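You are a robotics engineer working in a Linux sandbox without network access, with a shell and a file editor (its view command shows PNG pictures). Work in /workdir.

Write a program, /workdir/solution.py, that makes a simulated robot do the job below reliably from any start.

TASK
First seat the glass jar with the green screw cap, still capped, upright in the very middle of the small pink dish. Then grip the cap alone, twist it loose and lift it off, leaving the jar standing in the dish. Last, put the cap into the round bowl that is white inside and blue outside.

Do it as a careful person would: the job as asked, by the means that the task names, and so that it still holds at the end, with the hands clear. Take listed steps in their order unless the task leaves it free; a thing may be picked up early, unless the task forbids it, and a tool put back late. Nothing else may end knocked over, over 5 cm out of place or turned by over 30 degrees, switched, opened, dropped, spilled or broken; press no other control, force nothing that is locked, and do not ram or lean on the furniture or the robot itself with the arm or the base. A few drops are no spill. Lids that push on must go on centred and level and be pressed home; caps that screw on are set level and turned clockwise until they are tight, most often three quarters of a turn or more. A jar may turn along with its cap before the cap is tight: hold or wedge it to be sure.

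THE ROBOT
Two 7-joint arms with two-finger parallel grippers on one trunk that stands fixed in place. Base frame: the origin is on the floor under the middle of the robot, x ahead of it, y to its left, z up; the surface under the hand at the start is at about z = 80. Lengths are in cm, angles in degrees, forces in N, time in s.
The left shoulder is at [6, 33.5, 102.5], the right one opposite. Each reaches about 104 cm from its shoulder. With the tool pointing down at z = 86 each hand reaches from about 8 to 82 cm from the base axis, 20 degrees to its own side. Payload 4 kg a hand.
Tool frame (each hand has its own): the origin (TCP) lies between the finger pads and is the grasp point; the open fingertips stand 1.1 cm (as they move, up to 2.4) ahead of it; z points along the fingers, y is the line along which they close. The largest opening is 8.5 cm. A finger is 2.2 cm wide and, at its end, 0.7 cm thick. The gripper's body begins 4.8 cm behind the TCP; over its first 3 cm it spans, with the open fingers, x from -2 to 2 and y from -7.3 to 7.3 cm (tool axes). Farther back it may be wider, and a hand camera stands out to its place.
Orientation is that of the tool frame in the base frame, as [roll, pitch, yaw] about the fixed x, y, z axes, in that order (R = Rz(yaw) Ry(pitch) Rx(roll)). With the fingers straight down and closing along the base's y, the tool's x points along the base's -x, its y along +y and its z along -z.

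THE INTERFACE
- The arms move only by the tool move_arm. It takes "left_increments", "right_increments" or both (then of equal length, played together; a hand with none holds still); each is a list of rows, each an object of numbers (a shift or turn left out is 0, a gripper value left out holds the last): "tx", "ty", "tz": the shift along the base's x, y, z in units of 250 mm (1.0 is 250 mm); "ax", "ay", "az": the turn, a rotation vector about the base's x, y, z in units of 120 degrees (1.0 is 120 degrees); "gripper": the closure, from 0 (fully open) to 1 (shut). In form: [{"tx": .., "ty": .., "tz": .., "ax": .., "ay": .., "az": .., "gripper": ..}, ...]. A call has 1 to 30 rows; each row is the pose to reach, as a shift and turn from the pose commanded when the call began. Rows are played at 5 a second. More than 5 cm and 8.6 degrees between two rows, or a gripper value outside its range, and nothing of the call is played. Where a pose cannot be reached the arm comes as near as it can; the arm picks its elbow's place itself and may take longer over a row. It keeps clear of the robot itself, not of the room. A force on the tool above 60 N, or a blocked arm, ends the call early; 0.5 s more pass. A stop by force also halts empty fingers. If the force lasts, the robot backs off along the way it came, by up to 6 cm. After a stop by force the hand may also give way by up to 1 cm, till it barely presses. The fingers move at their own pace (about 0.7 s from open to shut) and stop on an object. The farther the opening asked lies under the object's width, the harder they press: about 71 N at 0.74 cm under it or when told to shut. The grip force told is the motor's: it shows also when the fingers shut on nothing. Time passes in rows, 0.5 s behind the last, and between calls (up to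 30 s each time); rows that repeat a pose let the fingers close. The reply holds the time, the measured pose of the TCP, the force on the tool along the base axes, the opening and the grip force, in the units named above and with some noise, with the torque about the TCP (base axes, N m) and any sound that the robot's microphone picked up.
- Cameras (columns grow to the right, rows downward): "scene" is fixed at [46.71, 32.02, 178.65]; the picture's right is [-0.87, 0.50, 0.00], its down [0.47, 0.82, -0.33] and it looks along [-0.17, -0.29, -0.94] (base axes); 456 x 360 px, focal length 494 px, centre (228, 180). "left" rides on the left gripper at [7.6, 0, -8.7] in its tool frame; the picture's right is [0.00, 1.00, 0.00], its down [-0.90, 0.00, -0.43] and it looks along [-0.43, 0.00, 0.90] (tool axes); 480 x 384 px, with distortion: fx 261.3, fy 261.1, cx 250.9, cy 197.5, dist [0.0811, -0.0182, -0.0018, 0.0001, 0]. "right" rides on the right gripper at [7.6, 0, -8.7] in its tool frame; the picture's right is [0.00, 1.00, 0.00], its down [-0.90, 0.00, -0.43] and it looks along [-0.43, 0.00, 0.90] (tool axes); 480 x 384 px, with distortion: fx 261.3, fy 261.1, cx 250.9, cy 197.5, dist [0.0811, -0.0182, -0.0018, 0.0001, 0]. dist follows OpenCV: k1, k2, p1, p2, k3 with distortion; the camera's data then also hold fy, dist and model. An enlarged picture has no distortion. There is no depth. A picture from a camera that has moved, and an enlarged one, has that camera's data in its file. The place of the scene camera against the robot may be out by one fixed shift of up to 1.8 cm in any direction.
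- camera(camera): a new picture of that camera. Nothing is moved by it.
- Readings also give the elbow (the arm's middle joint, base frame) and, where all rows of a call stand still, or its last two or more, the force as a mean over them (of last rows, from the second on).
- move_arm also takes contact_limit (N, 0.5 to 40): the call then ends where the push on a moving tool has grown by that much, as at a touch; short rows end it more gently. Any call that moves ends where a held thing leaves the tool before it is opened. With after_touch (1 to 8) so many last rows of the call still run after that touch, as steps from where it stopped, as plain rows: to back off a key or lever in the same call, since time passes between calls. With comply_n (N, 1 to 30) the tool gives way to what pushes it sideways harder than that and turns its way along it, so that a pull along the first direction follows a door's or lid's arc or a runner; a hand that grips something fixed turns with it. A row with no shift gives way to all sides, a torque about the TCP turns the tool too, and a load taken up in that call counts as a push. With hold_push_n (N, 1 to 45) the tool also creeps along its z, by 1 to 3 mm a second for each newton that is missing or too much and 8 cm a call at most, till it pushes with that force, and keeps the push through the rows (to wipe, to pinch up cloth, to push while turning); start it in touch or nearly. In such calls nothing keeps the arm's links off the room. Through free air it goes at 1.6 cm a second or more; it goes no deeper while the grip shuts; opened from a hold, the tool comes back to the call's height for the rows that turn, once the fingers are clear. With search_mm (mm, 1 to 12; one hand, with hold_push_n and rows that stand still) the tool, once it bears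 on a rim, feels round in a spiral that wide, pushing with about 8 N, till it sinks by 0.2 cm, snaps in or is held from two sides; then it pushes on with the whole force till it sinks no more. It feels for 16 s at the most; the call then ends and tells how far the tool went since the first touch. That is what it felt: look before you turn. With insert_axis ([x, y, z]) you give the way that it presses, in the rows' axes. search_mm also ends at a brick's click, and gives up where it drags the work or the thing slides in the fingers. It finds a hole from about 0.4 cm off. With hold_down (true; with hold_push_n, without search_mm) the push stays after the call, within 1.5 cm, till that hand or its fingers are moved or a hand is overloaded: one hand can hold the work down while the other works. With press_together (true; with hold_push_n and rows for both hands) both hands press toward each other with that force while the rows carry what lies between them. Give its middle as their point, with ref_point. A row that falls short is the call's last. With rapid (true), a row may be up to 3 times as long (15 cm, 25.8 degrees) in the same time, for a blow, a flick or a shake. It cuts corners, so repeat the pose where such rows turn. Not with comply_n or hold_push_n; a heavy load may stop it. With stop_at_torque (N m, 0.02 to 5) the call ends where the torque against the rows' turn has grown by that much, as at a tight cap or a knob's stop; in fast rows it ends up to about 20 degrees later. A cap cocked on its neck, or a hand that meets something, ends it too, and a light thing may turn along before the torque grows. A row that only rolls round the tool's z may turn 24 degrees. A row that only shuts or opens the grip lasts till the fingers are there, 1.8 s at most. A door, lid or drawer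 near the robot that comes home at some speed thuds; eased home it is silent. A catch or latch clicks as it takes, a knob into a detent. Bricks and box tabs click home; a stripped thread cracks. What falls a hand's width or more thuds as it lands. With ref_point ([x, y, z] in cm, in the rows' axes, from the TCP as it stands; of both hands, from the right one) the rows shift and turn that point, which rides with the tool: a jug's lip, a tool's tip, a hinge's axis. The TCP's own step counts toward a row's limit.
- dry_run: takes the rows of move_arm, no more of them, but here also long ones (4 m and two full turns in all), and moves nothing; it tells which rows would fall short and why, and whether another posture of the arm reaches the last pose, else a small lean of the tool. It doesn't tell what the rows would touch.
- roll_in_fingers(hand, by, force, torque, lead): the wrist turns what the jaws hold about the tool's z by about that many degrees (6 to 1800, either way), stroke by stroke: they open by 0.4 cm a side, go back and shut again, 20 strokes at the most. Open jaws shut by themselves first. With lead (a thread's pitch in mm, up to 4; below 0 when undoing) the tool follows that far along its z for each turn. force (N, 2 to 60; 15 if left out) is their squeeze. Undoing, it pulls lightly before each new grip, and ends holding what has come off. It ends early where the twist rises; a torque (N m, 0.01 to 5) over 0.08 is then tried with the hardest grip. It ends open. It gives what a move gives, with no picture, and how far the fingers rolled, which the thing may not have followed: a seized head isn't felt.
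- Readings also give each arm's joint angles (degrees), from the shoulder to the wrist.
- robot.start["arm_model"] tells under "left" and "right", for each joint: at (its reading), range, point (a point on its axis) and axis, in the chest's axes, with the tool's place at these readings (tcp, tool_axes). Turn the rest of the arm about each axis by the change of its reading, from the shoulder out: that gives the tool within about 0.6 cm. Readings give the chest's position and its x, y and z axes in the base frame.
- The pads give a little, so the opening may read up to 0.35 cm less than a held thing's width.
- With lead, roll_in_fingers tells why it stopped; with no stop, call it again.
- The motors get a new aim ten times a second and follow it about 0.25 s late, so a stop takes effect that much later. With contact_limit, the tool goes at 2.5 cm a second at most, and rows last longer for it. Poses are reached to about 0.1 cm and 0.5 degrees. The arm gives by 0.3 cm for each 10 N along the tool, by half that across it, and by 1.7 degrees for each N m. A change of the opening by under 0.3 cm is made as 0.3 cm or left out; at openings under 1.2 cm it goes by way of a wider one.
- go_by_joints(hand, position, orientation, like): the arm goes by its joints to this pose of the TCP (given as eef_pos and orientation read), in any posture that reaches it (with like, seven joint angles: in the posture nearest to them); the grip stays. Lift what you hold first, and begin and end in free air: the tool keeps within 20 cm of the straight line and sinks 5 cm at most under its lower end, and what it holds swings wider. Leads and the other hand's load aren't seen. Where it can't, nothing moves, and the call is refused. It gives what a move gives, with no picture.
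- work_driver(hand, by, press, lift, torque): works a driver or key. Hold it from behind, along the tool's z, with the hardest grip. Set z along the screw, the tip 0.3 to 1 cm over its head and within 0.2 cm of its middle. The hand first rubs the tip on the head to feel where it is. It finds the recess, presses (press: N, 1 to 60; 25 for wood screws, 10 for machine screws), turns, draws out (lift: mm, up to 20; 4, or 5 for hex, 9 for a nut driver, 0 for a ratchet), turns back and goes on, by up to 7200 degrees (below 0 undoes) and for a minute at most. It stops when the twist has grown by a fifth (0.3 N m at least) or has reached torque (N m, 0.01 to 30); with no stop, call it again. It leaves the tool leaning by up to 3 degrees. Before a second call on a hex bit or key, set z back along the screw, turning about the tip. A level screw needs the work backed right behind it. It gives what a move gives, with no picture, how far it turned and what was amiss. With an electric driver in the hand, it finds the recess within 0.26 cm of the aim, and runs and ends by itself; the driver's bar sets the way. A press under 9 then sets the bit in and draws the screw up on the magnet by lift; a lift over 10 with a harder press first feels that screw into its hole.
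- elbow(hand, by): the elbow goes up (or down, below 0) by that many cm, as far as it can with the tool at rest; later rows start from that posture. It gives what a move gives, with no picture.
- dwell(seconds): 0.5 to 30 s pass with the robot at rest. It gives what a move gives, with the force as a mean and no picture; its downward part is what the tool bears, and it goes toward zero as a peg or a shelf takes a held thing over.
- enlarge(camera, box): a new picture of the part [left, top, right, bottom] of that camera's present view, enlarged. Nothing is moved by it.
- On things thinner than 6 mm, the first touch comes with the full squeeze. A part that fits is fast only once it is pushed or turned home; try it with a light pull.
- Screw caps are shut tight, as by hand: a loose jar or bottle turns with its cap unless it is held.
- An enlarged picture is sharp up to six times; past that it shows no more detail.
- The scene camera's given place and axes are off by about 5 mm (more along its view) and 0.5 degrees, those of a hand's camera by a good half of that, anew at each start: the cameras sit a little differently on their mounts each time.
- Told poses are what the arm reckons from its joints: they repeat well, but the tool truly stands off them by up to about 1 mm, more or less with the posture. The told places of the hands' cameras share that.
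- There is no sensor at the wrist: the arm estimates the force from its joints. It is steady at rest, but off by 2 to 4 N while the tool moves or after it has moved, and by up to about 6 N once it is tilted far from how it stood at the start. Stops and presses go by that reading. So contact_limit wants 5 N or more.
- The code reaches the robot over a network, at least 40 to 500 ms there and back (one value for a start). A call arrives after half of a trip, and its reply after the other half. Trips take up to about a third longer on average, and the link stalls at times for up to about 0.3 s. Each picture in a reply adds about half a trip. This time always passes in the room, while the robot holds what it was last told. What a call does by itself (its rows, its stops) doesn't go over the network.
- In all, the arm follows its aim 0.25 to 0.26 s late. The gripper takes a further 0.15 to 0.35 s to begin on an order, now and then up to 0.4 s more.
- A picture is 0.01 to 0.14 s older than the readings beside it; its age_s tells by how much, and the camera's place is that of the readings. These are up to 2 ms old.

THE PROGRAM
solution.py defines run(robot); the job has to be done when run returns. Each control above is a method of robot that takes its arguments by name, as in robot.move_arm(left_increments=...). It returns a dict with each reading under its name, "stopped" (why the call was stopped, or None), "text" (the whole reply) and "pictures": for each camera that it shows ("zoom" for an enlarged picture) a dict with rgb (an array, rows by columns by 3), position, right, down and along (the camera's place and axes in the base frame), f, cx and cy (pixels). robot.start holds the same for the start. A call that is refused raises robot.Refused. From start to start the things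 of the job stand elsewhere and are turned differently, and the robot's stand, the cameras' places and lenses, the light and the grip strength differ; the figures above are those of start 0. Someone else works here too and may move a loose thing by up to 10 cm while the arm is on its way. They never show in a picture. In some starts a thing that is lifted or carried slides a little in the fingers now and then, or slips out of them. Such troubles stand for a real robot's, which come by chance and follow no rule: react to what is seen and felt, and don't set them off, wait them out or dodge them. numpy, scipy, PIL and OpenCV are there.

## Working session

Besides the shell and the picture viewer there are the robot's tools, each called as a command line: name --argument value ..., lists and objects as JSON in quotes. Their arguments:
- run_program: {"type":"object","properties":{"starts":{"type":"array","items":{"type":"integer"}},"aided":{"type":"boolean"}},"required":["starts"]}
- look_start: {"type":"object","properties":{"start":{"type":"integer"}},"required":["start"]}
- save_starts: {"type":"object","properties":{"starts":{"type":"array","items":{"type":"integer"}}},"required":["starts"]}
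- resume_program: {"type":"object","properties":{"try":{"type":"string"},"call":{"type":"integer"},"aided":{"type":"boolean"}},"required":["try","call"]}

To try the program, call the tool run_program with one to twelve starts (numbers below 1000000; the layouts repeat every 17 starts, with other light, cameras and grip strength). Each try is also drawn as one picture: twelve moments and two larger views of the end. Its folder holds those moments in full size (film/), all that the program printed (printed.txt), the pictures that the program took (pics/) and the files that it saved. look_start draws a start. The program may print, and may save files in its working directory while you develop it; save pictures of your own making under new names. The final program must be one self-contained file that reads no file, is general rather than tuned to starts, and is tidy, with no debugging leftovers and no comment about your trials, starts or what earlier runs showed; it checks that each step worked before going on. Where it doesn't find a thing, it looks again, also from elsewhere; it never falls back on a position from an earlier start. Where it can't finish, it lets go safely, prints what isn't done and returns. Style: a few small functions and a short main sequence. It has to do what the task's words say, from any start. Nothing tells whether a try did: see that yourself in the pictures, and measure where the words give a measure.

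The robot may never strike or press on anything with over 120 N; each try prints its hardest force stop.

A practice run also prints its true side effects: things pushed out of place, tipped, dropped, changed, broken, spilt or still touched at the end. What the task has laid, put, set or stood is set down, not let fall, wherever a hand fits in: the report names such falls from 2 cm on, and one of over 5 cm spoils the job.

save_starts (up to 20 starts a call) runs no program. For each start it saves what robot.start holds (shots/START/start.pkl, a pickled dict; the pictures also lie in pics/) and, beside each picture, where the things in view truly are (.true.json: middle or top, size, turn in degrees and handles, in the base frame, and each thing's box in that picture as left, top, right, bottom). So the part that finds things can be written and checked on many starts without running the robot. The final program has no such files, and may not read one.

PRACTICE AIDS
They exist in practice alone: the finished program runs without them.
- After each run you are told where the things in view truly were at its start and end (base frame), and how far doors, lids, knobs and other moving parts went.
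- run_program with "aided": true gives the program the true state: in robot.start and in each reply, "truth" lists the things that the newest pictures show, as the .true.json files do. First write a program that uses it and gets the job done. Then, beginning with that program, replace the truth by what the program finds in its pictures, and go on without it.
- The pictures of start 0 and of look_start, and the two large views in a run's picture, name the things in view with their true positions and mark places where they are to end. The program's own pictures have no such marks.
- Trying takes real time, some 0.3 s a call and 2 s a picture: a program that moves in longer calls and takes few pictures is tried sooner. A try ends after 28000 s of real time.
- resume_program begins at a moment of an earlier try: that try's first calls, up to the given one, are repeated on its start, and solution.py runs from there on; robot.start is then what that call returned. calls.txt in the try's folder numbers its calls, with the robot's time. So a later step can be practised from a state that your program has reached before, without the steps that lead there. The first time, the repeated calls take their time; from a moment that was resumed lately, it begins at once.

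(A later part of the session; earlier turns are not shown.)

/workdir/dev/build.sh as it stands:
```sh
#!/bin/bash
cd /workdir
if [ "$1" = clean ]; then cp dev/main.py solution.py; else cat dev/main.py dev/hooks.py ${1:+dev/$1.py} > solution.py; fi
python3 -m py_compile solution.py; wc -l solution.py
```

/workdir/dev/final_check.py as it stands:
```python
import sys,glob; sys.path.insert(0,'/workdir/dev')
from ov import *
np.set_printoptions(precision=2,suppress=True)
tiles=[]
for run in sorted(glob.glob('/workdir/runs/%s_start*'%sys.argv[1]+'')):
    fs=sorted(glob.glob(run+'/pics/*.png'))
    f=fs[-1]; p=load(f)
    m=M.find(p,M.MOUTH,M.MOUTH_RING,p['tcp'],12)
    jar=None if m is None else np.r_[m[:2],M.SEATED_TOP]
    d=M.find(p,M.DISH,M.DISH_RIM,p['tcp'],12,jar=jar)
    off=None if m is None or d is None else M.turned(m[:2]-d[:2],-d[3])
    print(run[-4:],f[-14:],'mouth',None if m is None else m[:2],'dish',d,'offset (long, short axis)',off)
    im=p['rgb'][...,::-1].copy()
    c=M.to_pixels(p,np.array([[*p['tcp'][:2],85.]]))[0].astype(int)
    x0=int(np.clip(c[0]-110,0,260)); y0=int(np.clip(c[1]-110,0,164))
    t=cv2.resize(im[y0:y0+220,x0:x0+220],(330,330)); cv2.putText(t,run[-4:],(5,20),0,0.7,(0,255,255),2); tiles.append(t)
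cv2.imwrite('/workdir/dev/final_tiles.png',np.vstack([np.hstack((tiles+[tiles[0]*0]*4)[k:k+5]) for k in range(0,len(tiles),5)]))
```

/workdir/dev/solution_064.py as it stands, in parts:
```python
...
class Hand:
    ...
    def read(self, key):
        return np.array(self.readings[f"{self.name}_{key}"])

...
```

View /workdir/dev/final_tiles.png

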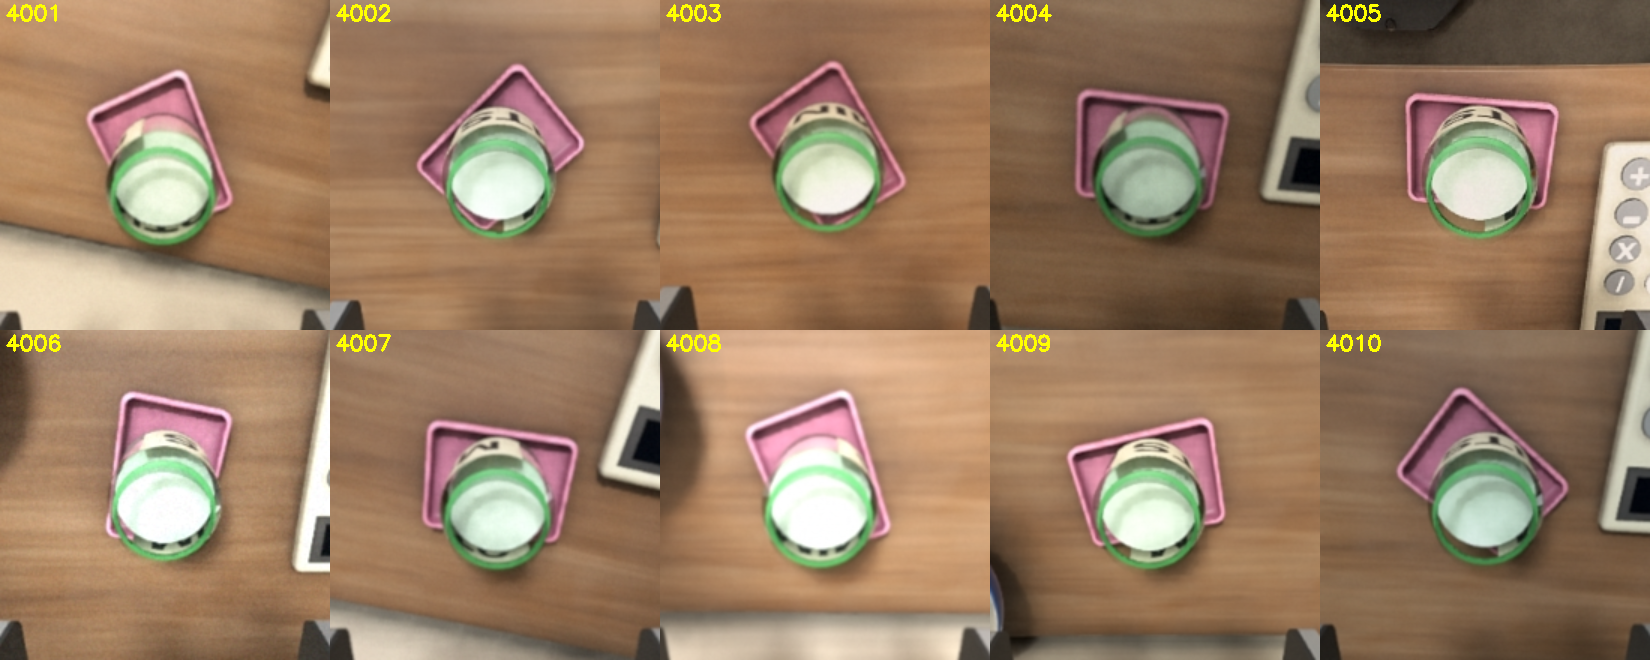

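```bash
cd /workdir && cat > solution.py <<'EOF'
def show(tag, r):
    print(tag, "t", r.get("t"), "pos", r.get("left_eef_pos"), r.get("left_orientation"), "w", r.get("left_width"), "g", r.get("left_grip_force"), "F", r.get("left_force"), "T", r.get("left_torque"))
    print("    ", [(t["name"][-4:], t["centre"], t["yaw"], t["tilt"]) for t in r.get("truth") or [] if t["name"] in ("mint jar", "jewellery dish", "lid") and "centre" in t])
def run(robot):
    show("start", robot.start)
    c = 1 - robot.start["left_width"] / 8.5
    for g in (c, c - 0.04, c - 0.08, 0.0):
        show("open %.2f" % g, robot.move_arm(left_increments=[{"gripper": g}]))
    show("up", robot.move_arm(left_increments=[{"tz": 0.07 * k} for k in (1, 2, 3)]))
EOF
```

```text
(no output)
```

resume_program --try "064_start4003" --call 62 --aided true

```text
start 4003: the program ran to its end; ended at 111 s after 5 calls; force stops 0; side effects: none; picture: runs/065_start4003/film.png
truly, at the start (base frame, cm): mint jar middle [25.5, -3.8, 85.4], turned -98.0 degrees; jewellery dish top [39.2, 14.8, 80.3], turned 30.0 degrees; lid middle [25.5, -3.8, 90.4], turned -98.0 degrees; cereal bowl top [48.9, -14.2, 80.8], turned -20.0 degrees; cereal bowl middle [48.9, -14.2, 83.4], turned -20.0 degrees; arcade game left button middle [33.5, -32.0, 88.2], slid to -0.0 (shut 0.0, open 0.3); arcade game middle [42.5, -42.0, 101.3], turned -90.0 degrees; jewellery dish middle [39.2, 14.8, 80.9], turned 30.0 degrees; arcade game right button middle [33.5, -36.5, 88.2], slid to -0.0 (shut 0.0, open 0.3); calculator divide key middle [38.7, 32.9, 82.4], slid to -0.0 (shut 0.0, open 0.2); calculator times key middle [35.5, 32.9, 82.4], slid to -0.0 (shut 0.0, open 0.2); calculator minus key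 middle [32.3, 32.9, 82.4], slid to -0.0 (shut 0.0, open 0.2); calculator nine key middle [38.7, 36.3, 82.4], slid to -0.0 (shut 0.0, open 0.2); calculator six key middle [35.5, 36.3, 82.4], slid to -0.0 (shut 0.0, open 0.2); calculator plus key middle [29.1, 32.9, 82.4], slid to -0.0 (shut 0.0, open 0.2); calculator three key middle [32.3, 36.3, 82.4], slid to -0.0 (shut 0.0, open 0.2)
truly, at the end (base frame, cm): mint jar middle [39.8, 13.1, 85.8], turned -68.0 degrees; jewellery dish top [40.0, 13.3, 80.3], turned 32.0 degrees; lid middle [39.8, 13.1, 90.8], turned -68.0 degrees; cereal bowl top [48.9, -14.2, 80.8], turned -20.0 degrees; jewellery dish middle [40.0, 13.3, 80.9], turned 32.0 degrees; calculator divide key middle [38.7, 32.9, 82.4], slid to -0.0 (shut 0.0, open 0.2); calculator times key middle [35.5, 32.9, 82.4], slid to -0.0 (shut 0.0, open 0.2); calculator minus key middle [32.3, 32.9, 82.4], slid to -0.0 (shut 0.0, open 0.2); calculator plus key middle [29.1, 32.9, 82.4], slid to -0.0 (shut 0.0, open 0.2); calculator nine key middle [38.7, 36.3, 82.4], slid to -0.0 (shut 0.0, open 0.2); calculator six key middle [35.5, 36.3, 82.4], slid to -0.0 (shut 0.0, open 0.2); calculator three key middle [32.3, 36.3, 82.4], slid to -0.0 (shut 0.0, open 0.2); calculator equals key middle [29.1, 36.3, 82.4], slid to -0.0 (shut 0.0, open 0.2); calculator middle [37.0, 38.0, 81.1], turned -90.0 degrees; arcade game middle [42.5, -42.0, 101.3], turned -90.0 degrees; calculator eight key middle [38.7, 39.7, 82.4], slid to -0.0 (shut 0.0, open 0.2)
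truly, parts that move: arcade game left button slides from 0 (shut) to 3 (open) mm: -0 at the start, -0 to -0 on the way, -0 at the end; arcade game right button slides from 0 (shut) to 3 (open) mm: -0 at the start, -0 to -0 on the way, -0 at the end; calculator divide key slides from 0 (shut) to 2 (open) mm: -0 at the start, -0 to -0 on the way, -0 at the end; calculator times key slides from 0 (shut) to 2 (open) mm: -0 at the start, -0 to -0 on the way, -0 at the end; calculator minus key slides from 0 (shut) to 2 (open) mm: -0 at the start, -0 to -0 on the way, -0 at the end; calculator nine key slides from 0 (shut) to 2 (open) mm: -0 at the start, -0 to -0 on the way, -0 at the end; calculator six key slides from 0 (shut) to 2 (open) mm: -0 at the start, -0 to -0 on the way, -0 at the end; calculator plus key slides from 0 (shut) to 2 (open) mm: -0 at the start, -0 to -0 on the way, -0 at the end
start t 103.9 pos [39.09, 15.05, 92.15] [-180.0, -0.2, -150.0] w 6.12 g 57.7 F [-2.0, -0.3, -0.2] T [0.08, -0.36, 0.04]
     [(' jar', [39.2, 14.8, 86.0], -68.0, 4), ('lid', [39.1, 15.1, 90.9], -68.0, 4), ('dish', [39.3, 14.6, 80.9], 30.0, 0)]
open 0.28 t 105.4 pos [39.09, 15.07, 92.2] [179.9, -0.3, -149.9] w 6.21 g 0.8 F [-1.2, -1.8, 1.1] T [0.08, -0.3, -0.05]
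     [(' jar', [39.3, 14.5, 86.1], -68.0, 8), ('lid', [39.0, 15.1, 91.1], -68.0, 8), ('dish', [39.7, 14.0, 80.9], 31.0, 0)]
open 0.24 t 106.8 pos [39.09, 15.07, 92.18] [179.9, -0.3, -149.9] w 6.48 g 0.7 F [-1.2, -1.5, 0.0] T [0.13, -0.27, -0.07]
     [(' jar', [39.4, 14.4, 86.1], -68.0, 7), ('lid', [39.1, 15.0, 91.0], -68.0, 7), ('dish', [39.7, 14.0, 80.9], 31.0, 0)]
open 0.20 t 108.1 pos [39.09, 15.06, 92.18] [179.9, -0.3, -149.9] w 6.81 g 0.2 F [-1.2, -1.4, 0.6] T [0.09, -0.29, -0.08]
     [(' jar', [39.4, 14.3, 86.1], -68.0, 6), ('lid', [39.1, 14.8, 91.0], -68.0, 6), ('dish', [39.6, 14.0, 80.9], 31.0, 0)]
open 0.00 t 109.4 pos [39.1, 15.04, 92.18] [179.9, -0.3, -149.9] w 8.52 g 0.6 F [-0.9, 0.9, -0.4] T [-0.28, -0.19, -0.06]
     [(' jar', [39.6, 13.6, 86.0], -68.0, 4), ('lid', [39.5, 13.9, 91.0], -68.0, 4), ('dish', [39.9, 13.5, 80.9], 32.0, 0)]
up t 110.6 pos [39.02, 15.12, 97.39] [179.9, -0.3, -149.9] w 8.49 g 0.1 F [-1.2, 1.3, -1.7] T [-0.21, -0.24, -0.09]
     [(' jar', [39.8, 13.1, 85.8], -68.0, 0), ('lid', [39.8, 13.1, 90.8], -68.0, 0), ('dish', [40.0, 13.3, 80.9], 32.0, 0)]
```

```bash
cd /workdir && dev/build.sh clean && cmp solution.py dev/solution_064.py && cmp solution.py runs/064_start4001/solution.py && echo identical
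```

```text
829 solution.py
identical
```

run_program --starts '[4011,4012,4013,4014,4015,4016,4017]'

```text
start 4011: the program ran to its end; ended at 284 s after 138 calls; force stops 0; side effects: none; picture: runs/066_start4011/film.png
truly, at the start (base frame, cm): mint jar middle [31.0, -10.1, 85.4], turned -2.0 degrees; jewellery dish top [38.7, 12.9, 80.3], turned -6.0 degrees; lid middle [31.0, -10.1, 90.4], turned -2.0 degrees; cereal bowl top [59.3, -7.5, 80.8], turned -150.0 degrees; arcade game left button middle [38.5, -32.0, 88.2], slid to -0.0 (shut 0.0, open 0.3); arcade game middle [47.5, -42.0, 101.3], turned -90.0 degrees; arcade game right button middle [38.5, -36.5, 88.2], slid to -0.0 (shut 0.0, open 0.3); arcade game start button middle [38.5, -44.0, 88.2], slid to -0.0 (shut 0.0, open 0.3); jewellery dish middle [38.7, 12.9, 80.9], turned -6.0 degrees; arcade game fire button middle [38.5, -51.5, 88.2], slid to -0.0 (shut 0.0, open 0.3); cereal bowl middle [59.3, -7.5, 83.4], turned -150.0 degrees; arcade game switch middle [32.0, -52.0, 83.7], turned to -0.0 degrees (shut 0.0, open 50.0); calculator minus key middle [37.3, 32.9, 82.4], slid to -0.0 (shut 0.0, open 0.2); calculator plus key middle [34.1, 32.9, 82.4], slid to -0.0 (shut 0.0, open 0.2); calculator times key middle [40.5, 32.9, 82.4], slid to -0.0 (shut 0.0, open 0.2); calculator divide key middle [43.7, 32.9, 82.4], slid to -0.0 (shut 0.0, open 0.2)
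truly, at the end (base frame, cm): mint jar middle [38.7, 12.8, 85.8], turned -7.0 degrees; lid middle [59.5, -7.6, 81.5], turned -53.0 degrees; cereal bowl top [59.3, -7.5, 80.8], turned -150.0 degrees; arcade game right button middle [38.5, -36.5, 88.2], slid to -0.0 (shut 0.0, open 0.3); arcade game left button middle [38.5, -32.0, 88.2], slid to -0.0 (shut 0.0, open 0.3); arcade game start button middle [38.5, -44.0, 88.2], slid to -0.0 (shut 0.0, open 0.3); arcade game middle [47.5, -42.0, 101.3], turned -90.0 degrees; arcade game fire button middle [38.5, -51.5, 88.2], slid to -0.0 (shut 0.0, open 0.3); calculator clear key middle [34.1, 43.1, 82.4], slid to -0.0 (shut 0.0, open 0.2); calculator zero key middle [34.1, 39.7, 82.4], slid to -0.0 (shut 0.0, open 0.2); calculator equals key middle [34.1, 36.3, 82.4], slid to -0.0 (shut 0.0, open 0.2); arcade game switch middle [32.0, -52.0, 83.7], turned to -0.0 degrees (shut 0.0, open 50.0); calculator one key middle [37.3, 43.1, 82.4], slid to -0.0 (shut 0.0, open 0.2); calculator two key middle [37.3, 39.7, 82.4], slid to -0.0 (shut 0.0, open 0.2); calculator plus key middle [34.1, 32.9, 82.4], slid to -0.0 (shut 0.0, open 0.2); calculator three key middle [37.3, 36.3, 82.4], slid to -0.0 (shut 0.0, open 0.2)
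truly, parts that move: arcade game left button slides from 0 (shut) to 3 (open) mm: -0 at the start, -0 to -0 on the way, -0 at the end; arcade game right button slides from 0 (shut) to 3 (open) mm: -0 at the start, -0 to -0 on the way, -0 at the end; arcade game start button slides from 0 (shut) to 3 (open) mm: -0 at the start, -0 to -0 on the way, -0 at the end; arcade game fire button slides from 0 (shut) to 3 (open) mm: -0 at the start, -0 to -0 on the way, -0 at the end; arcade game switch turns from 0 (shut) to 50 (open) degrees: -0 at the start, -0 to -0 on the way, -0 at the end; calculator minus key slides from 0 (shut) to 2 (open) mm: -0 at the start, -0 to -0 on the way, -0 at the end; calculator plus key slides from 0 (shut) to 2 (open) mm: -0 at the start, -0 to -0 on the way, -0 at the end; calculator times key slides from 0 (shut) to 2 (open) mm: -0 at the start, -0 to -0 on the way, -0 at the end
Done: the open jar stands in the dish and its cap lies in the bowl.

start 4012: the program ran to its end; ended at 285 s after 135 calls; force stops 0; side effects: none; picture: runs/066_start4012/film.png
truly, at the start (base frame, cm): mint jar middle [30.1, 22.6, 85.4], turned -1.0 degrees; jewellery dish top [60.3, 15.0, 80.3], turned 35.0 degrees; lid middle [30.1, 22.6, 90.4], turned -1.0 degrees; cereal bowl top [36.3, 5.8, 80.8], turned 25.0 degrees; cereal bowl middle [36.3, 5.8, 83.4], turned 25.0 degrees; cased card middle [54.0, 57.0, 80.3], turned -84.0 degrees; calculator seven key middle [43.7, 43.1, 82.4], slid to -0.0 (shut 0.0, open 0.2); cased card middle [37.0, 58.0, 80.3], turned -98.0 degrees; calculator four key middle [40.5, 43.1, 82.4], slid to -0.0 (shut 0.0, open 0.2); fish card drawer middle [50.4, 80.5, 90.9], slid to 0.0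 (shut 0.0, open 17.0); calculator eight key middle [43.7, 39.7, 82.4], slid to -0.0 (shut 0.0, open 0.2); calculator one key middle [37.3, 43.1, 82.4], slid to -0.0 (shut 0.0, open 0.2); calculator five key middle [40.5, 39.7, 82.4], slid to -0.0 (shut 0.0, open 0.2); calculator two key middle [37.3, 39.7, 82.4], slid to -0.0 (shut 0.0, open 0.2); calculator nine key middle [43.7, 36.3, 82.4], slid to -0.0 (shut 0.0, open 0.2); calculator middle [42.0, 38.0, 81.1], turned -90.0 degrees
truly, at the end (base frame, cm): mint jar middle [60.2, 15.2, 85.8], turned 34.0 degrees; lid middle [36.4, 5.7, 81.5], turned -146.0 degrees; cereal bowl top [36.3, 5.8, 80.8], turned 25.0 degrees; arcade game right button middle [38.5, -36.5, 88.2], slid to -0.0 (shut 0.0, open 0.3); arcade game left button middle [38.5, -32.0, 88.2], slid to -0.0 (shut 0.0, open 0.3); arcade game start button middle [38.5, -44.0, 88.2], slid to -0.0 (shut 0.0, open 0.3); arcade game middle [47.5, -42.0, 101.3], turned -90.0 degrees; arcade game fire button middle [38.5, -51.5, 88.2], slid to -0.0 (shut 0.0, open 0.3); arcade game switch middle [32.0, -52.0, 83.7], turned to -0.0 degrees (shut 0.0, open 50.0); calculator plus key middle [34.1, 32.9, 82.4], slid to -0.0 (shut 0.0, open 0.2); calculator three key middle [37.3, 36.3, 82.4], slid to -0.0 (shut 0.0, open 0.2); calculator minus key middle [37.3, 32.9, 82.4], slid to -0.0 (shut 0.0, open 0.2); calculator six key middle [40.5, 36.3, 82.4], slid to -0.0 (shut 0.0, open 0.2); calculator times key middle [40.5, 32.9, 82.4], slid to -0.0 (shut 0.0, open 0.2); calculator middle [42.0, 38.0, 81.1], turned -90.0 degrees; calculator nine key middle [43.7, 36.3, 82.4], slid to -0.0 (shut 0.0, open 0.2)
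truly, parts that move: calculator seven key slides from 0 (shut) to 2 (open) mm: -0 at the start, -0 to -0 on the way, -0 at the end; calculator four key slides from 0 (shut) to 2 (open) mm: -0 at the start, -0 to -0 on the way, -0 at the end; fish card drawer slides from 0 (shut) to 170 (open) mm: 0 at the start, 0 to 0 on the way, 0 at the end; calculator eight key slides from 0 (shut) to 2 (open) mm: -0 at the start, -0 to -0 on the way, -0 at the end; calculator one key slides from 0 (shut) to 2 (open) mm: -0 at the start, -0 to -0 on the way, -0 at the end; calculator five key slides from 0 (shut) to 2 (open) mm: -0 at the start, -0 to -0 on the way, -0 at the end; calculator two key slides from 0 (shut) to 2 (open) mm: -0 at the start, -0 to -0 on the way, -0 at the end; calculator nine key slides from 0 (shut) to 2 (open) mm: -0 at the start, -0 to -0 on the way, -0 at the end
Done: the open jar stands in the dish and its cap lies in the bowl.

start 4013: the program ran to its end; ended at 299 s after 139 calls; force stops 0; side effects: none; picture: runs/066_start4013/film.png
truly, at the start (base frame, cm): mint jar middle [34.4, 5.2, 85.4], turned 2.0 degrees; jewellery dish top [53.0, 4.7, 80.3], turned 82.0 degrees; lid middle [34.4, 5.2, 90.4], turned 2.0 degrees; cereal bowl top [49.7, -13.5, 80.8], turned -149.0 degrees; cereal bowl middle [49.7, -13.5, 83.4], turned -149.0 degrees; calculator divide key middle [43.7, 32.9, 82.4], slid to -0.0 (shut 0.0, open 0.2); arcade game left button middle [38.5, -32.0, 88.2], slid to -0.0 (shut 0.0, open 0.3); calculator times key middle [40.5, 32.9, 82.4], slid to -0.0 (shut 0.0, open 0.2); jewellery dish middle [53.0, 4.7, 80.9], turned 82.0 degrees; calculator minus key middle [37.3, 32.9, 82.4], slid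 to -0.0 (shut 0.0, open 0.2); calculator plus key middle [34.1, 32.9, 82.4], slid to -0.0 (shut 0.0, open 0.2); arcade game middle [47.5, -42.0, 101.3], turned -90.0 degrees; calculator nine key middle [43.7, 36.3, 82.4], slid to -0.0 (shut 0.0, open 0.2); calculator six key middle [40.5, 36.3, 82.4], slid to -0.0 (shut 0.0, open 0.2); calculator three key middle [37.3, 36.3, 82.4], slid to -0.0 (shut 0.0, open 0.2); arcade game right button middle [38.5, -36.5, 88.2], slid to -0.0 (shut 0.0, open 0.3)
truly, at the end (base frame, cm): mint jar middle [53.0, 4.8, 85.8], turned 84.0 degrees; lid middle [49.8, -13.7, 81.5], turned 24.0 degrees; cereal bowl top [49.7, -13.6, 80.8], turned -149.0 degrees; arcade game right button middle [38.5, -36.5, 88.2], slid to -0.0 (shut 0.0, open 0.3); arcade game left button middle [38.5, -32.0, 88.2], slid to -0.0 (shut 0.0, open 0.3); arcade game start button middle [38.5, -44.0, 88.2], slid to -0.0 (shut 0.0, open 0.3); arcade game middle [47.5, -42.0, 101.3], turned -90.0 degrees; arcade game fire button middle [38.5, -51.5, 88.2], slid to -0.0 (shut 0.0, open 0.3); calculator clear key middle [34.1, 43.1, 82.4], slid to -0.0 (shut 0.0, open 0.2); calculator zero key middle [34.1, 39.7, 82.4], slid to -0.0 (shut 0.0, open 0.2); calculator equals key middle [34.1, 36.3, 82.4], slid to -0.0 (shut 0.0, open 0.2); arcade game switch middle [32.0, -52.0, 83.7], turned to -0.0 degrees (shut 0.0, open 50.0); calculator one key middle [37.3, 43.1, 82.4], slid to -0.0 (shut 0.0, open 0.2); calculator two key middle [37.3, 39.7, 82.4], slid to -0.0 (shut 0.0, open 0.2); calculator plus key middle [34.1, 32.9, 82.4], slid to -0.0 (shut 0.0, open 0.2); calculator three key middle [37.3, 36.3, 82.4], slid to -0.0 (shut 0.0, open 0.2)
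truly, parts that move: calculator divide key slides from 0 (shut) to 2 (open) mm: -0 at the start, -0 to -0 on the way, -0 at the end; arcade game left button slides from 0 (shut) to 3 (open) mm: -0 at the start, -0 to -0 on the way, -0 at the end; calculator times key slides from 0 (shut) to 2 (open) mm: -0 at the start, -0 to -0 on the way, -0 at the end; calculator minus key slides from 0 (shut) to 2 (open) mm: -0 at the start, -0 to -0 on the way, -0 at the end; calculator plus key slides from 0 (shut) to 2 (open) mm: -0 at the start, -0 to -0 on the way, -0 at the end; calculator nine key slides from 0 (shut) to 2 (open) mm: -0 at the start, -0 to -0 on the way, -0 at the end; calculator six key slides from 0 (shut) to 2 (open) mm: -0 at the start, -0 to -0 on the way, -0 at the end; calculator three key slides from 0 (shut) to 2 (open) mm: -0 at the start, -0 to -0 on the way, -0 at the end
Done: the open jar stands in the dish and its cap lies in the bowl.

start 4014: the program ran to its end; ended at 282 s after 135 calls; force stops 0; side effects: none; picture: runs/066_start4014/film.png
truly, at the start (base frame, cm): mint jar middle [39.6, 5.2, 85.4], turned 11.0 degrees; jewellery dish top [44.1, 21.9, 80.3], turned -17.0 degrees; lid middle [39.6, 5.2, 90.4], turned 11.0 degrees; cereal bowl top [60.6, -12.2, 80.8], turned 107.0 degrees; calculator times key middle [45.5, 32.9, 82.4], slid to -0.0 (shut 0.0, open 0.2); calculator minus key middle [42.3, 32.9, 82.4], slid to -0.0 (shut 0.0, open 0.2); calculator divide key middle [48.7, 32.9, 82.4], slid to -0.0 (shut 0.0, open 0.2); calculator six key middle [45.5, 36.3, 82.4], slid to -0.0 (shut 0.0, open 0.2); calculator three key middle [42.3, 36.3, 82.4], slid to -0.0 (shut 0.0, open 0.2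); calculator plus key middle [39.1, 32.9, 82.4], slid to -0.0 (shut 0.0, open 0.2); calculator nine key middle [48.7, 36.3, 82.4], slid to -0.0 (shut 0.0, open 0.2); calculator equals key middle [39.1, 36.3, 82.4], slid to -0.0 (shut 0.0, open 0.2); calculator five key middle [45.5, 39.7, 82.4], slid to -0.0 (shut 0.0, open 0.2); calculator two key middle [42.3, 39.7, 82.4], slid to -0.0 (shut 0.0, open 0.2); calculator eight key middle [48.7, 39.7, 82.4], slid to -0.0 (shut 0.0, open 0.2); calculator zero key middle [39.1, 39.7, 82.4], slid to -0.0 (shut 0.0, open 0.2)
truly, at the end (base frame, cm): mint jar middle [44.0, 22.1, 85.8], turned 16.0 degrees; lid middle [60.7, -12.2, 81.5], turned -166.0 degrees; cereal bowl top [60.6, -12.2, 80.8], turned 107.0 degrees; arcade game right button middle [43.5, -36.5, 88.2], slid to -0.0 (shut 0.0, open 0.3); arcade game left button middle [43.5, -32.0, 88.2], slid to -0.0 (shut 0.0, open 0.3); arcade game start button middle [43.5, -44.0, 88.2], slid to -0.0 (shut 0.0, open 0.3); arcade game middle [52.5, -42.0, 101.3], turned -90.0 degrees; calculator clear key middle [39.1, 43.1, 82.4], slid to -0.0 (shut 0.0, open 0.2); calculator zero key middle [39.1, 39.7, 82.4], slid to -0.0 (shut 0.0, open 0.2); arcade game switch middle [37.0, -52.0, 83.7], turned to -0.0 degrees (shut 0.0, open 50.0); calculator equals key middle [39.1, 36.3, 82.4], slid to -0.0 (shut 0.0, open 0.2); calculator plus key middle [39.1, 32.9, 82.4], slid to -0.0 (shut 0.0, open 0.2); calculator one key middle [42.3, 43.1, 82.4], slid to -0.0 (shut 0.0, open 0.2); calculator two key middle [42.3, 39.7, 82.4], slid to -0.0 (shut 0.0, open 0.2); calculator three key middle [42.3, 36.3, 82.4], slid to -0.0 (shut 0.0, open 0.2); calculator minus key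 middle [42.3, 32.9, 82.4], slid to -0.0 (shut 0.0, open 0.2)
truly, parts that move: calculator times key slides from 0 (shut) to 2 (open) mm: -0 at the start, -0 to -0 on the way, -0 at the end; calculator minus key slides from 0 (shut) to 2 (open) mm: -0 at the start, -0 to -0 on the way, -0 at the end; calculator divide key slides from 0 (shut) to 2 (open) mm: -0 at the start, -0 to -0 on the way, -0 at the end; calculator six key slides from 0 (shut) to 2 (open) mm: -0 at the start, -0 to -0 on the way, -0 at the end; calculator three key slides from 0 (shut) to 2 (open) mm: -0 at the start, -0 to -0 on the way, -0 at the end; calculator plus key slides from 0 (shut) to 2 (open) mm: -0 at the start, -0 to -0 on the way, -0 at the end; calculator nine key slides from 0 (shut) to 2 (open) mm: -0 at the start, -0 to -0 on the way, -0 at the end; calculator equals key slides from 0 (shut) to 2 (open) mm: -0 at the start, -0 to -0 on the way, -0 at the end
Done: the open jar stands in the dish and its cap lies in the bowl.

start 4015: the program ran to its end; ended at 275 s after 139 calls; force stops 0; side effects: none; picture: runs/066_start4015/film.png
truly, at the start (base frame, cm): mint jar middle [44.8, 13.7, 85.4], turned 43.0 degrees; jewellery dish top [26.2, 22.1, 80.3], turned -172.0 degrees; lid middle [44.8, 13.7, 90.4], turned 43.0 degrees; cereal bowl top [50.4, -10.0, 80.8], turned -180.0 degrees; cereal bowl middle [50.4, -10.0, 83.4], turned -180.0 degrees; calculator divide key middle [38.7, 32.9, 82.4], slid to -0.0 (shut 0.0, open 0.2); calculator nine key middle [38.7, 36.3, 82.4], slid to -0.0 (shut 0.0, open 0.2); calculator times key middle [35.5, 32.9, 82.4], slid to -0.0 (shut 0.0, open 0.2); calculator six key middle [35.5, 36.3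, 82.4], slid to -0.0 (shut 0.0, open 0.2); calculator eight key middle [38.7, 39.7, 82.4], slid to -0.0 (shut 0.0, open 0.2); calculator minus key middle [32.3, 32.9, 82.4], slid to -0.0 (shut 0.0, open 0.2); calculator five key middle [35.5, 39.7, 82.4], slid to -0.0 (shut 0.0, open 0.2); calculator middle [37.0, 38.0, 81.1], turned -90.0 degrees; calculator three key middle [32.3, 36.3, 82.4], slid to -0.0 (shut 0.0, open 0.2); calculator seven key middle [38.7, 43.1, 82.4], slid to -0.0 (shut 0.0, open 0.2); calculator two key middle [32.3, 39.7, 82.4], slid to -0.0 (shut 0.0, open 0.2)
truly, at the end (base frame, cm): mint jar middle [26.2, 22.2, 85.8], turned 52.0 degrees; lid middle [50.7, -10.1, 81.5], turned 24.0 degrees; cereal bowl top [50.4, -10.0, 80.8], turned -180.0 degrees; arcade game middle [42.5, -42.0, 101.3], turned -90.0 degrees; arcade game right button middle [33.5, -36.5, 88.2], slid to -0.0 (shut 0.0, open 0.3); arcade game left button middle [33.5, -32.0, 88.2], slid to -0.0 (shut 0.0, open 0.3); arcade game start button middle [33.5, -44.0, 88.2], slid to -0.0 (shut 0.0, open 0.3); arcade game fire button middle [33.5, -51.5, 88.2], slid to -0.0 (shut 0.0, open 0.3); calculator clear key middle [29.1, 43.1, 82.4], slid to -0.0 (shut 0.0, open 0.2); calculator zero key middle [29.1, 39.7, 82.4], slid to -0.0 (shut 0.0, open 0.2); calculator equals key middle [29.1, 36.3, 82.4], slid to -0.0 (shut 0.0, open 0.2); calculator one key middle [32.3, 43.1, 82.4], slid to -0.0 (shut 0.0, open 0.2); calculator two key middle [32.3, 39.7, 82.4], slid to -0.0 (shut 0.0, open 0.2); calculator three key middle [32.3, 36.3, 82.4], slid to -0.0 (shut 0.0, open 0.2); calculator plus key middle [29.1, 32.9, 82.4], slid to -0.0 (shut 0.0, open 0.2); arcade game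 switch middle [27.0, -52.0, 83.7], turned to -0.0 degrees (shut 0.0, open 50.0)
truly, parts that move: calculator divide key slides from 0 (shut) to 2 (open) mm: -0 at the start, -0 to -0 on the way, -0 at the end; calculator nine key slides from 0 (shut) to 2 (open) mm: -0 at the start, -0 to -0 on the way, -0 at the end; calculator times key slides from 0 (shut) to 2 (open) mm: -0 at the start, -0 to -0 on the way, -0 at the end; calculator six key slides from 0 (shut) to 2 (open) mm: -0 at the start, -0 to -0 on the way, -0 at the end; calculator eight key slides from 0 (shut) to 2 (open) mm: -0 at the start, -0 to -0 on the way, -0 at the end; calculator minus key slides from 0 (shut) to 2 (open) mm: -0 at the start, -0 to -0 on the way, -0 at the end; calculator five key slides from 0 (shut) to 2 (open) mm: -0 at the start, -0 to -0 on the way, -0 at the end; calculator three key slides from 0 (shut) to 2 (open) mm: -0 at the start, -0 to -0 on the way, -0 at the end
Done: the open jar stands in the dish and its cap lies in the bowl.

start 4016: the program ran to its end; ended at 275 s after 138 calls; force stops 0; side effects: none; picture: runs/066_start4016/film.png
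truly, at the start (base frame, cm): mint jar middle [43.8, -2.3, 85.4], turned 92.0 degrees; jewellery dish top [48.9, 14.4, 80.3], turned 105.0 degrees; lid middle [43.8, -2.3, 90.4], turned 92.0 degrees; cereal bowl top [36.7, -17.8, 80.8], turned -133.0 degrees; cereal bowl middle [36.7, -17.8, 83.4], turned -133.0 degrees; calculator times key middle [40.5, 27.9, 82.4], slid to -0.0 (shut 0.0, open 0.2); calculator divide key middle [43.7, 27.9, 82.4], slid to -0.0 (shut 0.0, open 0.2); calculator minus key middle [37.3, 27.9, 82.4], slid to -0.0 (shut 0.0, open 0.2); calculator plus key middle [34.1, 27.9, 82.4], slid to -0.0 (shut 0.0, open 0.2); calculator six key middle [40.5, 31.3, 82.4], slid to -0.0 (shut 0.0, open 0.2); calculator nine key middle [43.7, 31.3, 82.4], slid to -0.0 (shut 0.0, open 0.2); calculator three key middle [37.3, 31.3, 82.4], slid to -0.0 (shut 0.0, open 0.2); arcade game left button middle [38.5, -37.0, 88.2], slid to -0.0 (shut 0.0, open 0.3); jewellery dish middle [48.9, 14.4, 80.9], turned 105.0 degrees; calculator equals key middle [34.1, 31.3, 82.4], slid to -0.0 (shut 0.0, open 0.2); calculator five key middle [40.5, 34.7, 82.4], slid to -0.0 (shut 0.0, open 0.2)
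truly, at the end (base frame, cm): mint jar middle [48.8, 14.5, 85.8], turned -168.0 degrees; lid middle [36.9, -18.1, 81.5], turned 29.0 degrees; cereal bowl top [36.6, -17.9, 80.8], turned -133.0 degrees; arcade game left button middle [38.5, -37.0, 88.2], slid to -0.0 (shut 0.0, open 0.3); arcade game right button middle [38.5, -41.5, 88.2], slid to -0.0 (shut 0.0, open 0.3); arcade game start button middle [38.5, -49.0, 88.2], slid to -0.0 (shut 0.0, open 0.3); arcade game middle [47.5, -47.0, 101.3], turned -90.0 degrees; calculator zero key middle [34.1, 34.7, 82.4], slid to -0.0 (shut 0.0, open 0.2); arcade game fire button middle [38.5, -56.5, 88.2], slid to -0.0 (shut 0.0, open 0.3); calculator one key middle [37.3, 38.1, 82.4], slid to -0.0 (shut 0.0, open 0.2); calculator equals key middle [34.1, 31.3, 82.4], slid to -0.0 (shut 0.0, open 0.2); calculator two key middle [37.3, 34.7, 82.4], slid to -0.0 (shut 0.0, open 0.2); calculator four key middle [40.5, 38.1, 82.4], slid to -0.0 (shut 0.0, open 0.2); calculator three key middle [37.3, 31.3, 82.4], slid to -0.0 (shut 0.0, open 0.2); calculator plus key middle [34.1, 27.9, 82.4], slid to -0.0 (shut 0.0, open 0.2); arcade game switch middle [32.0, -57.0, 83.7], turned to -0.0 degrees (shut 0.0, open 50.0)
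truly, parts that move: calculator times key slides from 0 (shut) to 2 (open) mm: -0 at the start, -0 to -0 on the way, -0 at the end; calculator divide key slides from 0 (shut) to 2 (open) mm: -0 at the start, -0 to -0 on the way, -0 at the end; calculator minus key slides from 0 (shut) to 2 (open) mm: -0 at the start, -0 to -0 on the way, -0 at the end; calculator plus key slides from 0 (shut) to 2 (open) mm: -0 at the start, -0 to -0 on the way, -0 at the end; calculator six key slides from 0 (shut) to 2 (open) mm: -0 at the start, -0 to -0 on the way, -0 at the end; calculator nine key slides from 0 (shut) to 2 (open) mm: -0 at the start, -0 to -0 on the way, -0 at the end; calculator three key slides from 0 (shut) to 2 (open) mm: -0 at the start, -0 to -0 on the way, -0 at the end; arcade game left button slides from 0 (shut) to 3 (open) mm: -0 at the start, -0 to -0 on the way, -0 at the end
Done: the open jar stands in the dish and its cap lies in the bowl.

start 4017: the program ran to its end; ended at 279 s after 137 calls; force stops 0; side effects: none; picture: runs/066_start4017/film.png
truly, at the start (base frame, cm): mint jar middle [47.9, 7.2, 85.4], turned 65.0 degrees; jewellery dish top [53.6, 19.2, 80.3], turned 86.0 degrees; lid middle [47.9, 7.2, 90.4], turned 65.0 degrees; cereal bowl top [36.7, -7.9, 80.8], turned 8.0 degrees; calculator divide key middle [43.7, 37.9, 82.4], slid to -0.0 (shut 0.0, open 0.2); calculator times key middle [40.5, 37.9, 82.4], slid to -0.0 (shut 0.0, open 0.2); calculator minus key middle [37.3, 37.9, 82.4], slid to -0.0 (shut 0.0, open 0.2); calculator nine key middle [43.7, 41.3, 82.4], slid to -0.0 (shut 0.0, open 0.2); arcade game middle [47.5, -37.0, 101.3], turned -90.0 degrees; calculator six key middle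 [40.5, 41.3, 82.4], slid to -0.0 (shut 0.0, open 0.2); arcade game left button middle [38.5, -27.0, 88.2], slid to -0.0 (shut 0.0, open 0.3); calculator plus key middle [34.1, 37.9, 82.4], slid to -0.0 (shut 0.0, open 0.2); calculator three key middle [37.3, 41.3, 82.4], slid to -0.0 (shut 0.0, open 0.2); calculator eight key middle [43.7, 44.7, 82.4], slid to -0.0 (shut 0.0, open 0.2); calculator middle [42.0, 43.0, 81.1], turned -90.0 degrees; calculator five key middle [40.5, 44.7, 82.4], slid to -0.0 (shut 0.0, open 0.2)
truly, at the end (base frame, cm): mint jar middle [53.6, 19.2, 85.8], turned 150.0 degrees; lid middle [36.8, -8.2, 81.5], turned -22.0 degrees; cereal bowl top [36.7, -8.0, 80.8], turned 8.0 degrees; arcade game start button middle [38.5, -39.0, 88.2], slid to -0.0 (shut 0.0, open 0.3); arcade game right button middle [38.5, -31.5, 88.2], slid to -0.0 (shut 0.0, open 0.3); arcade game middle [47.5, -37.0, 101.3], turned -90.0 degrees; arcade game fire button middle [38.5, -46.5, 88.2], slid to -0.0 (shut 0.0, open 0.3); arcade game left button middle [38.5, -27.0, 88.2], slid to -0.0 (shut 0.0, open 0.3); arcade game switch middle [32.0, -47.0, 83.7], turned to -0.0 degrees (shut 0.0, open 50.0); calculator equals key middle [34.1, 41.3, 82.4], slid to -0.0 (shut 0.0, open 0.2); calculator zero key middle [34.1, 44.7, 82.4], slid to -0.0 (shut 0.0, open 0.2); calculator plus key middle [34.1, 37.9, 82.4], slid to -0.0 (shut 0.0, open 0.2); calculator clear key middle [34.1, 48.1, 82.4], slid to -0.0 (shut 0.0, open 0.2); calculator three key middle [37.3, 41.3, 82.4], slid to -0.0 (shut 0.0, open 0.2); calculator two key middle [37.3, 44.7, 82.4], slid to -0.0 (shut 0.0, open 0.2); calculator minus key middle [37.3, 37.9, 82.4], slid to -0.0 (shut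 0.0, open 0.2)
truly, parts that move: calculator divide key slides from 0 (shut) to 2 (open) mm: -0 at the start, -0 to -0 on the way, -0 at the end; calculator times key slides from 0 (shut) to 2 (open) mm: -0 at the start, -0 to -0 on the way, -0 at the end; calculator minus key slides from 0 (shut) to 2 (open) mm: -0 at the start, -0 to -0 on the way, -0 at the end; calculator nine key slides from 0 (shut) to 2 (open) mm: -0 at the start, -0 to -0 on the way, -0 at the end; calculator six key slides from 0 (shut) to 2 (open) mm: -0 at the start, -0 to -0 on the way, -0 at the end; arcade game left button slides from 0 (shut) to 3 (open) mm: -0 at the start, -0 to -0 on the way, -0 at the end; calculator plus key slides from 0 (shut) to 2 (open) mm: -0 at the start, -0 to -0 on the way, -0 at the end; calculator three key slides from 0 (shut) to 2 (open) mm: -0 at the start, -0 to -0 on the way, -0 at the end
Done: the open jar stands in the dish and its cap lies in the bowl.
```

```bash
cd /workdir && cmp solution.py runs/066_start4017/solution.py && cmp solution.py runs/064_start4001/solution.py && echo "solution.py is the tested file"; grep -nE "open\(|pickle|truth|DEBUG|_log" solution.py; python3 dev/final_check.py 066; grep -H "Trying again\|Giving up" runs/064_*/printed.txt runs/066_*/printed.txt; for d in runs/064_* runs/066_*; do tail -1 $d/printed.txt; done | sort | uniq -c
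```

```text
solution.py is the tested file
4011 /164_right.png mouth [38.97 12.64] dish [ 39.01  12.62  81.8  173.79] offset (long, short axis) [ 0.05 -0.02]
4012 s/159_left.png mouth [59.86 15.23] dish [59.63 15.15 81.8  35.82] offset (long, short axis) [ 0.24 -0.07]
4013 /164_right.png mouth [53.09  4.98] dish [52.98  4.87 81.8  82.59] offset (long, short axis) [ 0.12 -0.11]
4014 s/160_left.png mouth [44.14 22.2 ] dish [ 44.16  22.12  81.8  163.65] offset (long, short axis) [ 0.04 -0.07]
4015 /165_right.png mouth [25.98 22.34] dish [25.7  22.28 81.8   7.34] offset (long, short axis) [0.28 0.02]
4016 s/161_left.png mouth [48.72 14.59] dish [ 48.76  14.55  81.8  104.85] offset (long, short axis) [0.04 0.02]
4017 s/160_left.png mouth [53.62 19.2 ] dish [53.55 19.2  81.8  86.13] offset (long, short axis) [ 0.   -0.07]
runs/064_start4009/printed.txt:Trying again: stopped in row 4 (left hand): the held thing left the tool; the commanded pose is now the measured one
     17 Done: the open jar stands in the dish and its cap lies in the bowl.
```

View /workdir/dev/final_tiles.png

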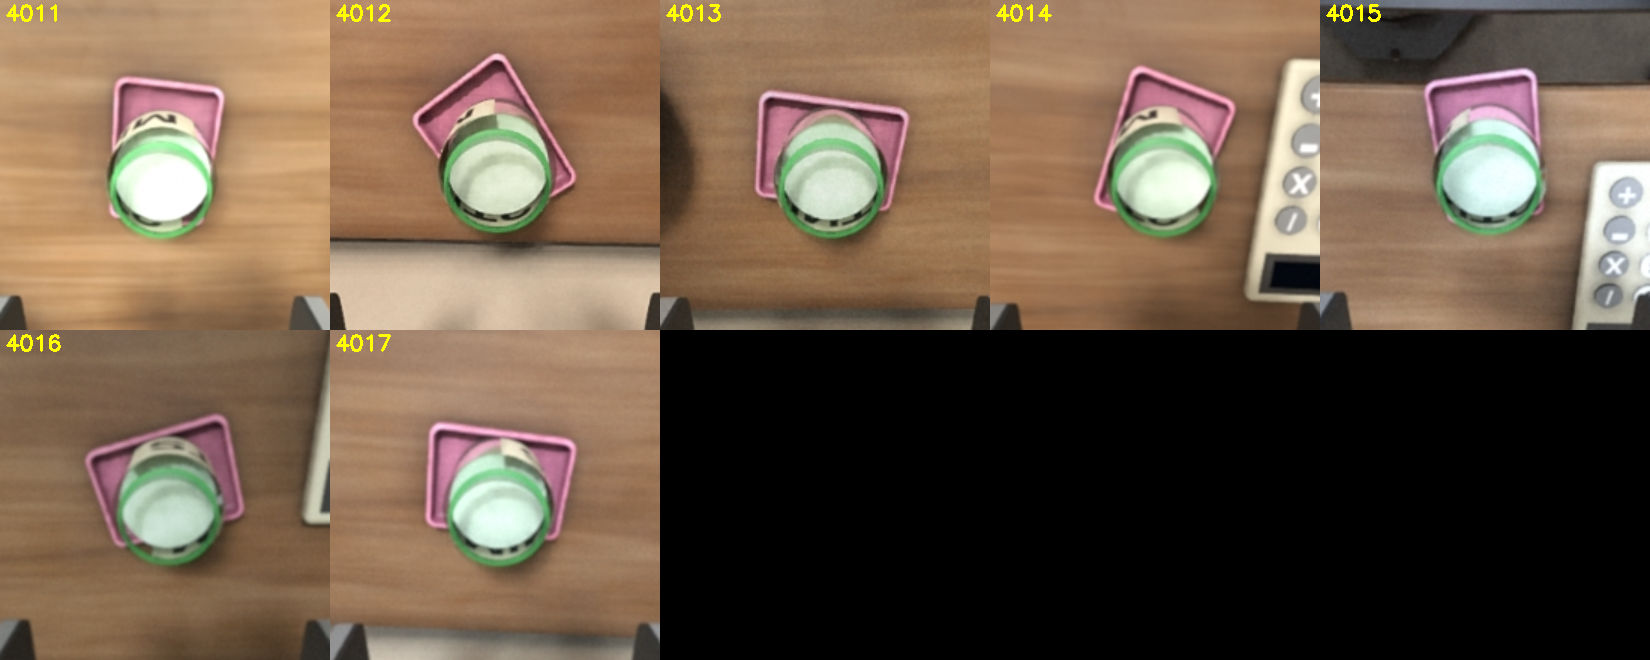

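```bash
cd /workdir && cmp solution.py dev/solution_064.py && echo identical && python3 -c "import ast;ast.parse(open('solution.py').read());print('parses')" && wc -l solution.py && grep -nE "open\(|pickle|truth|imwrite|\.save\(|np\.load" solution.py || true
```

```text
identical
parses
829 solution.py
```

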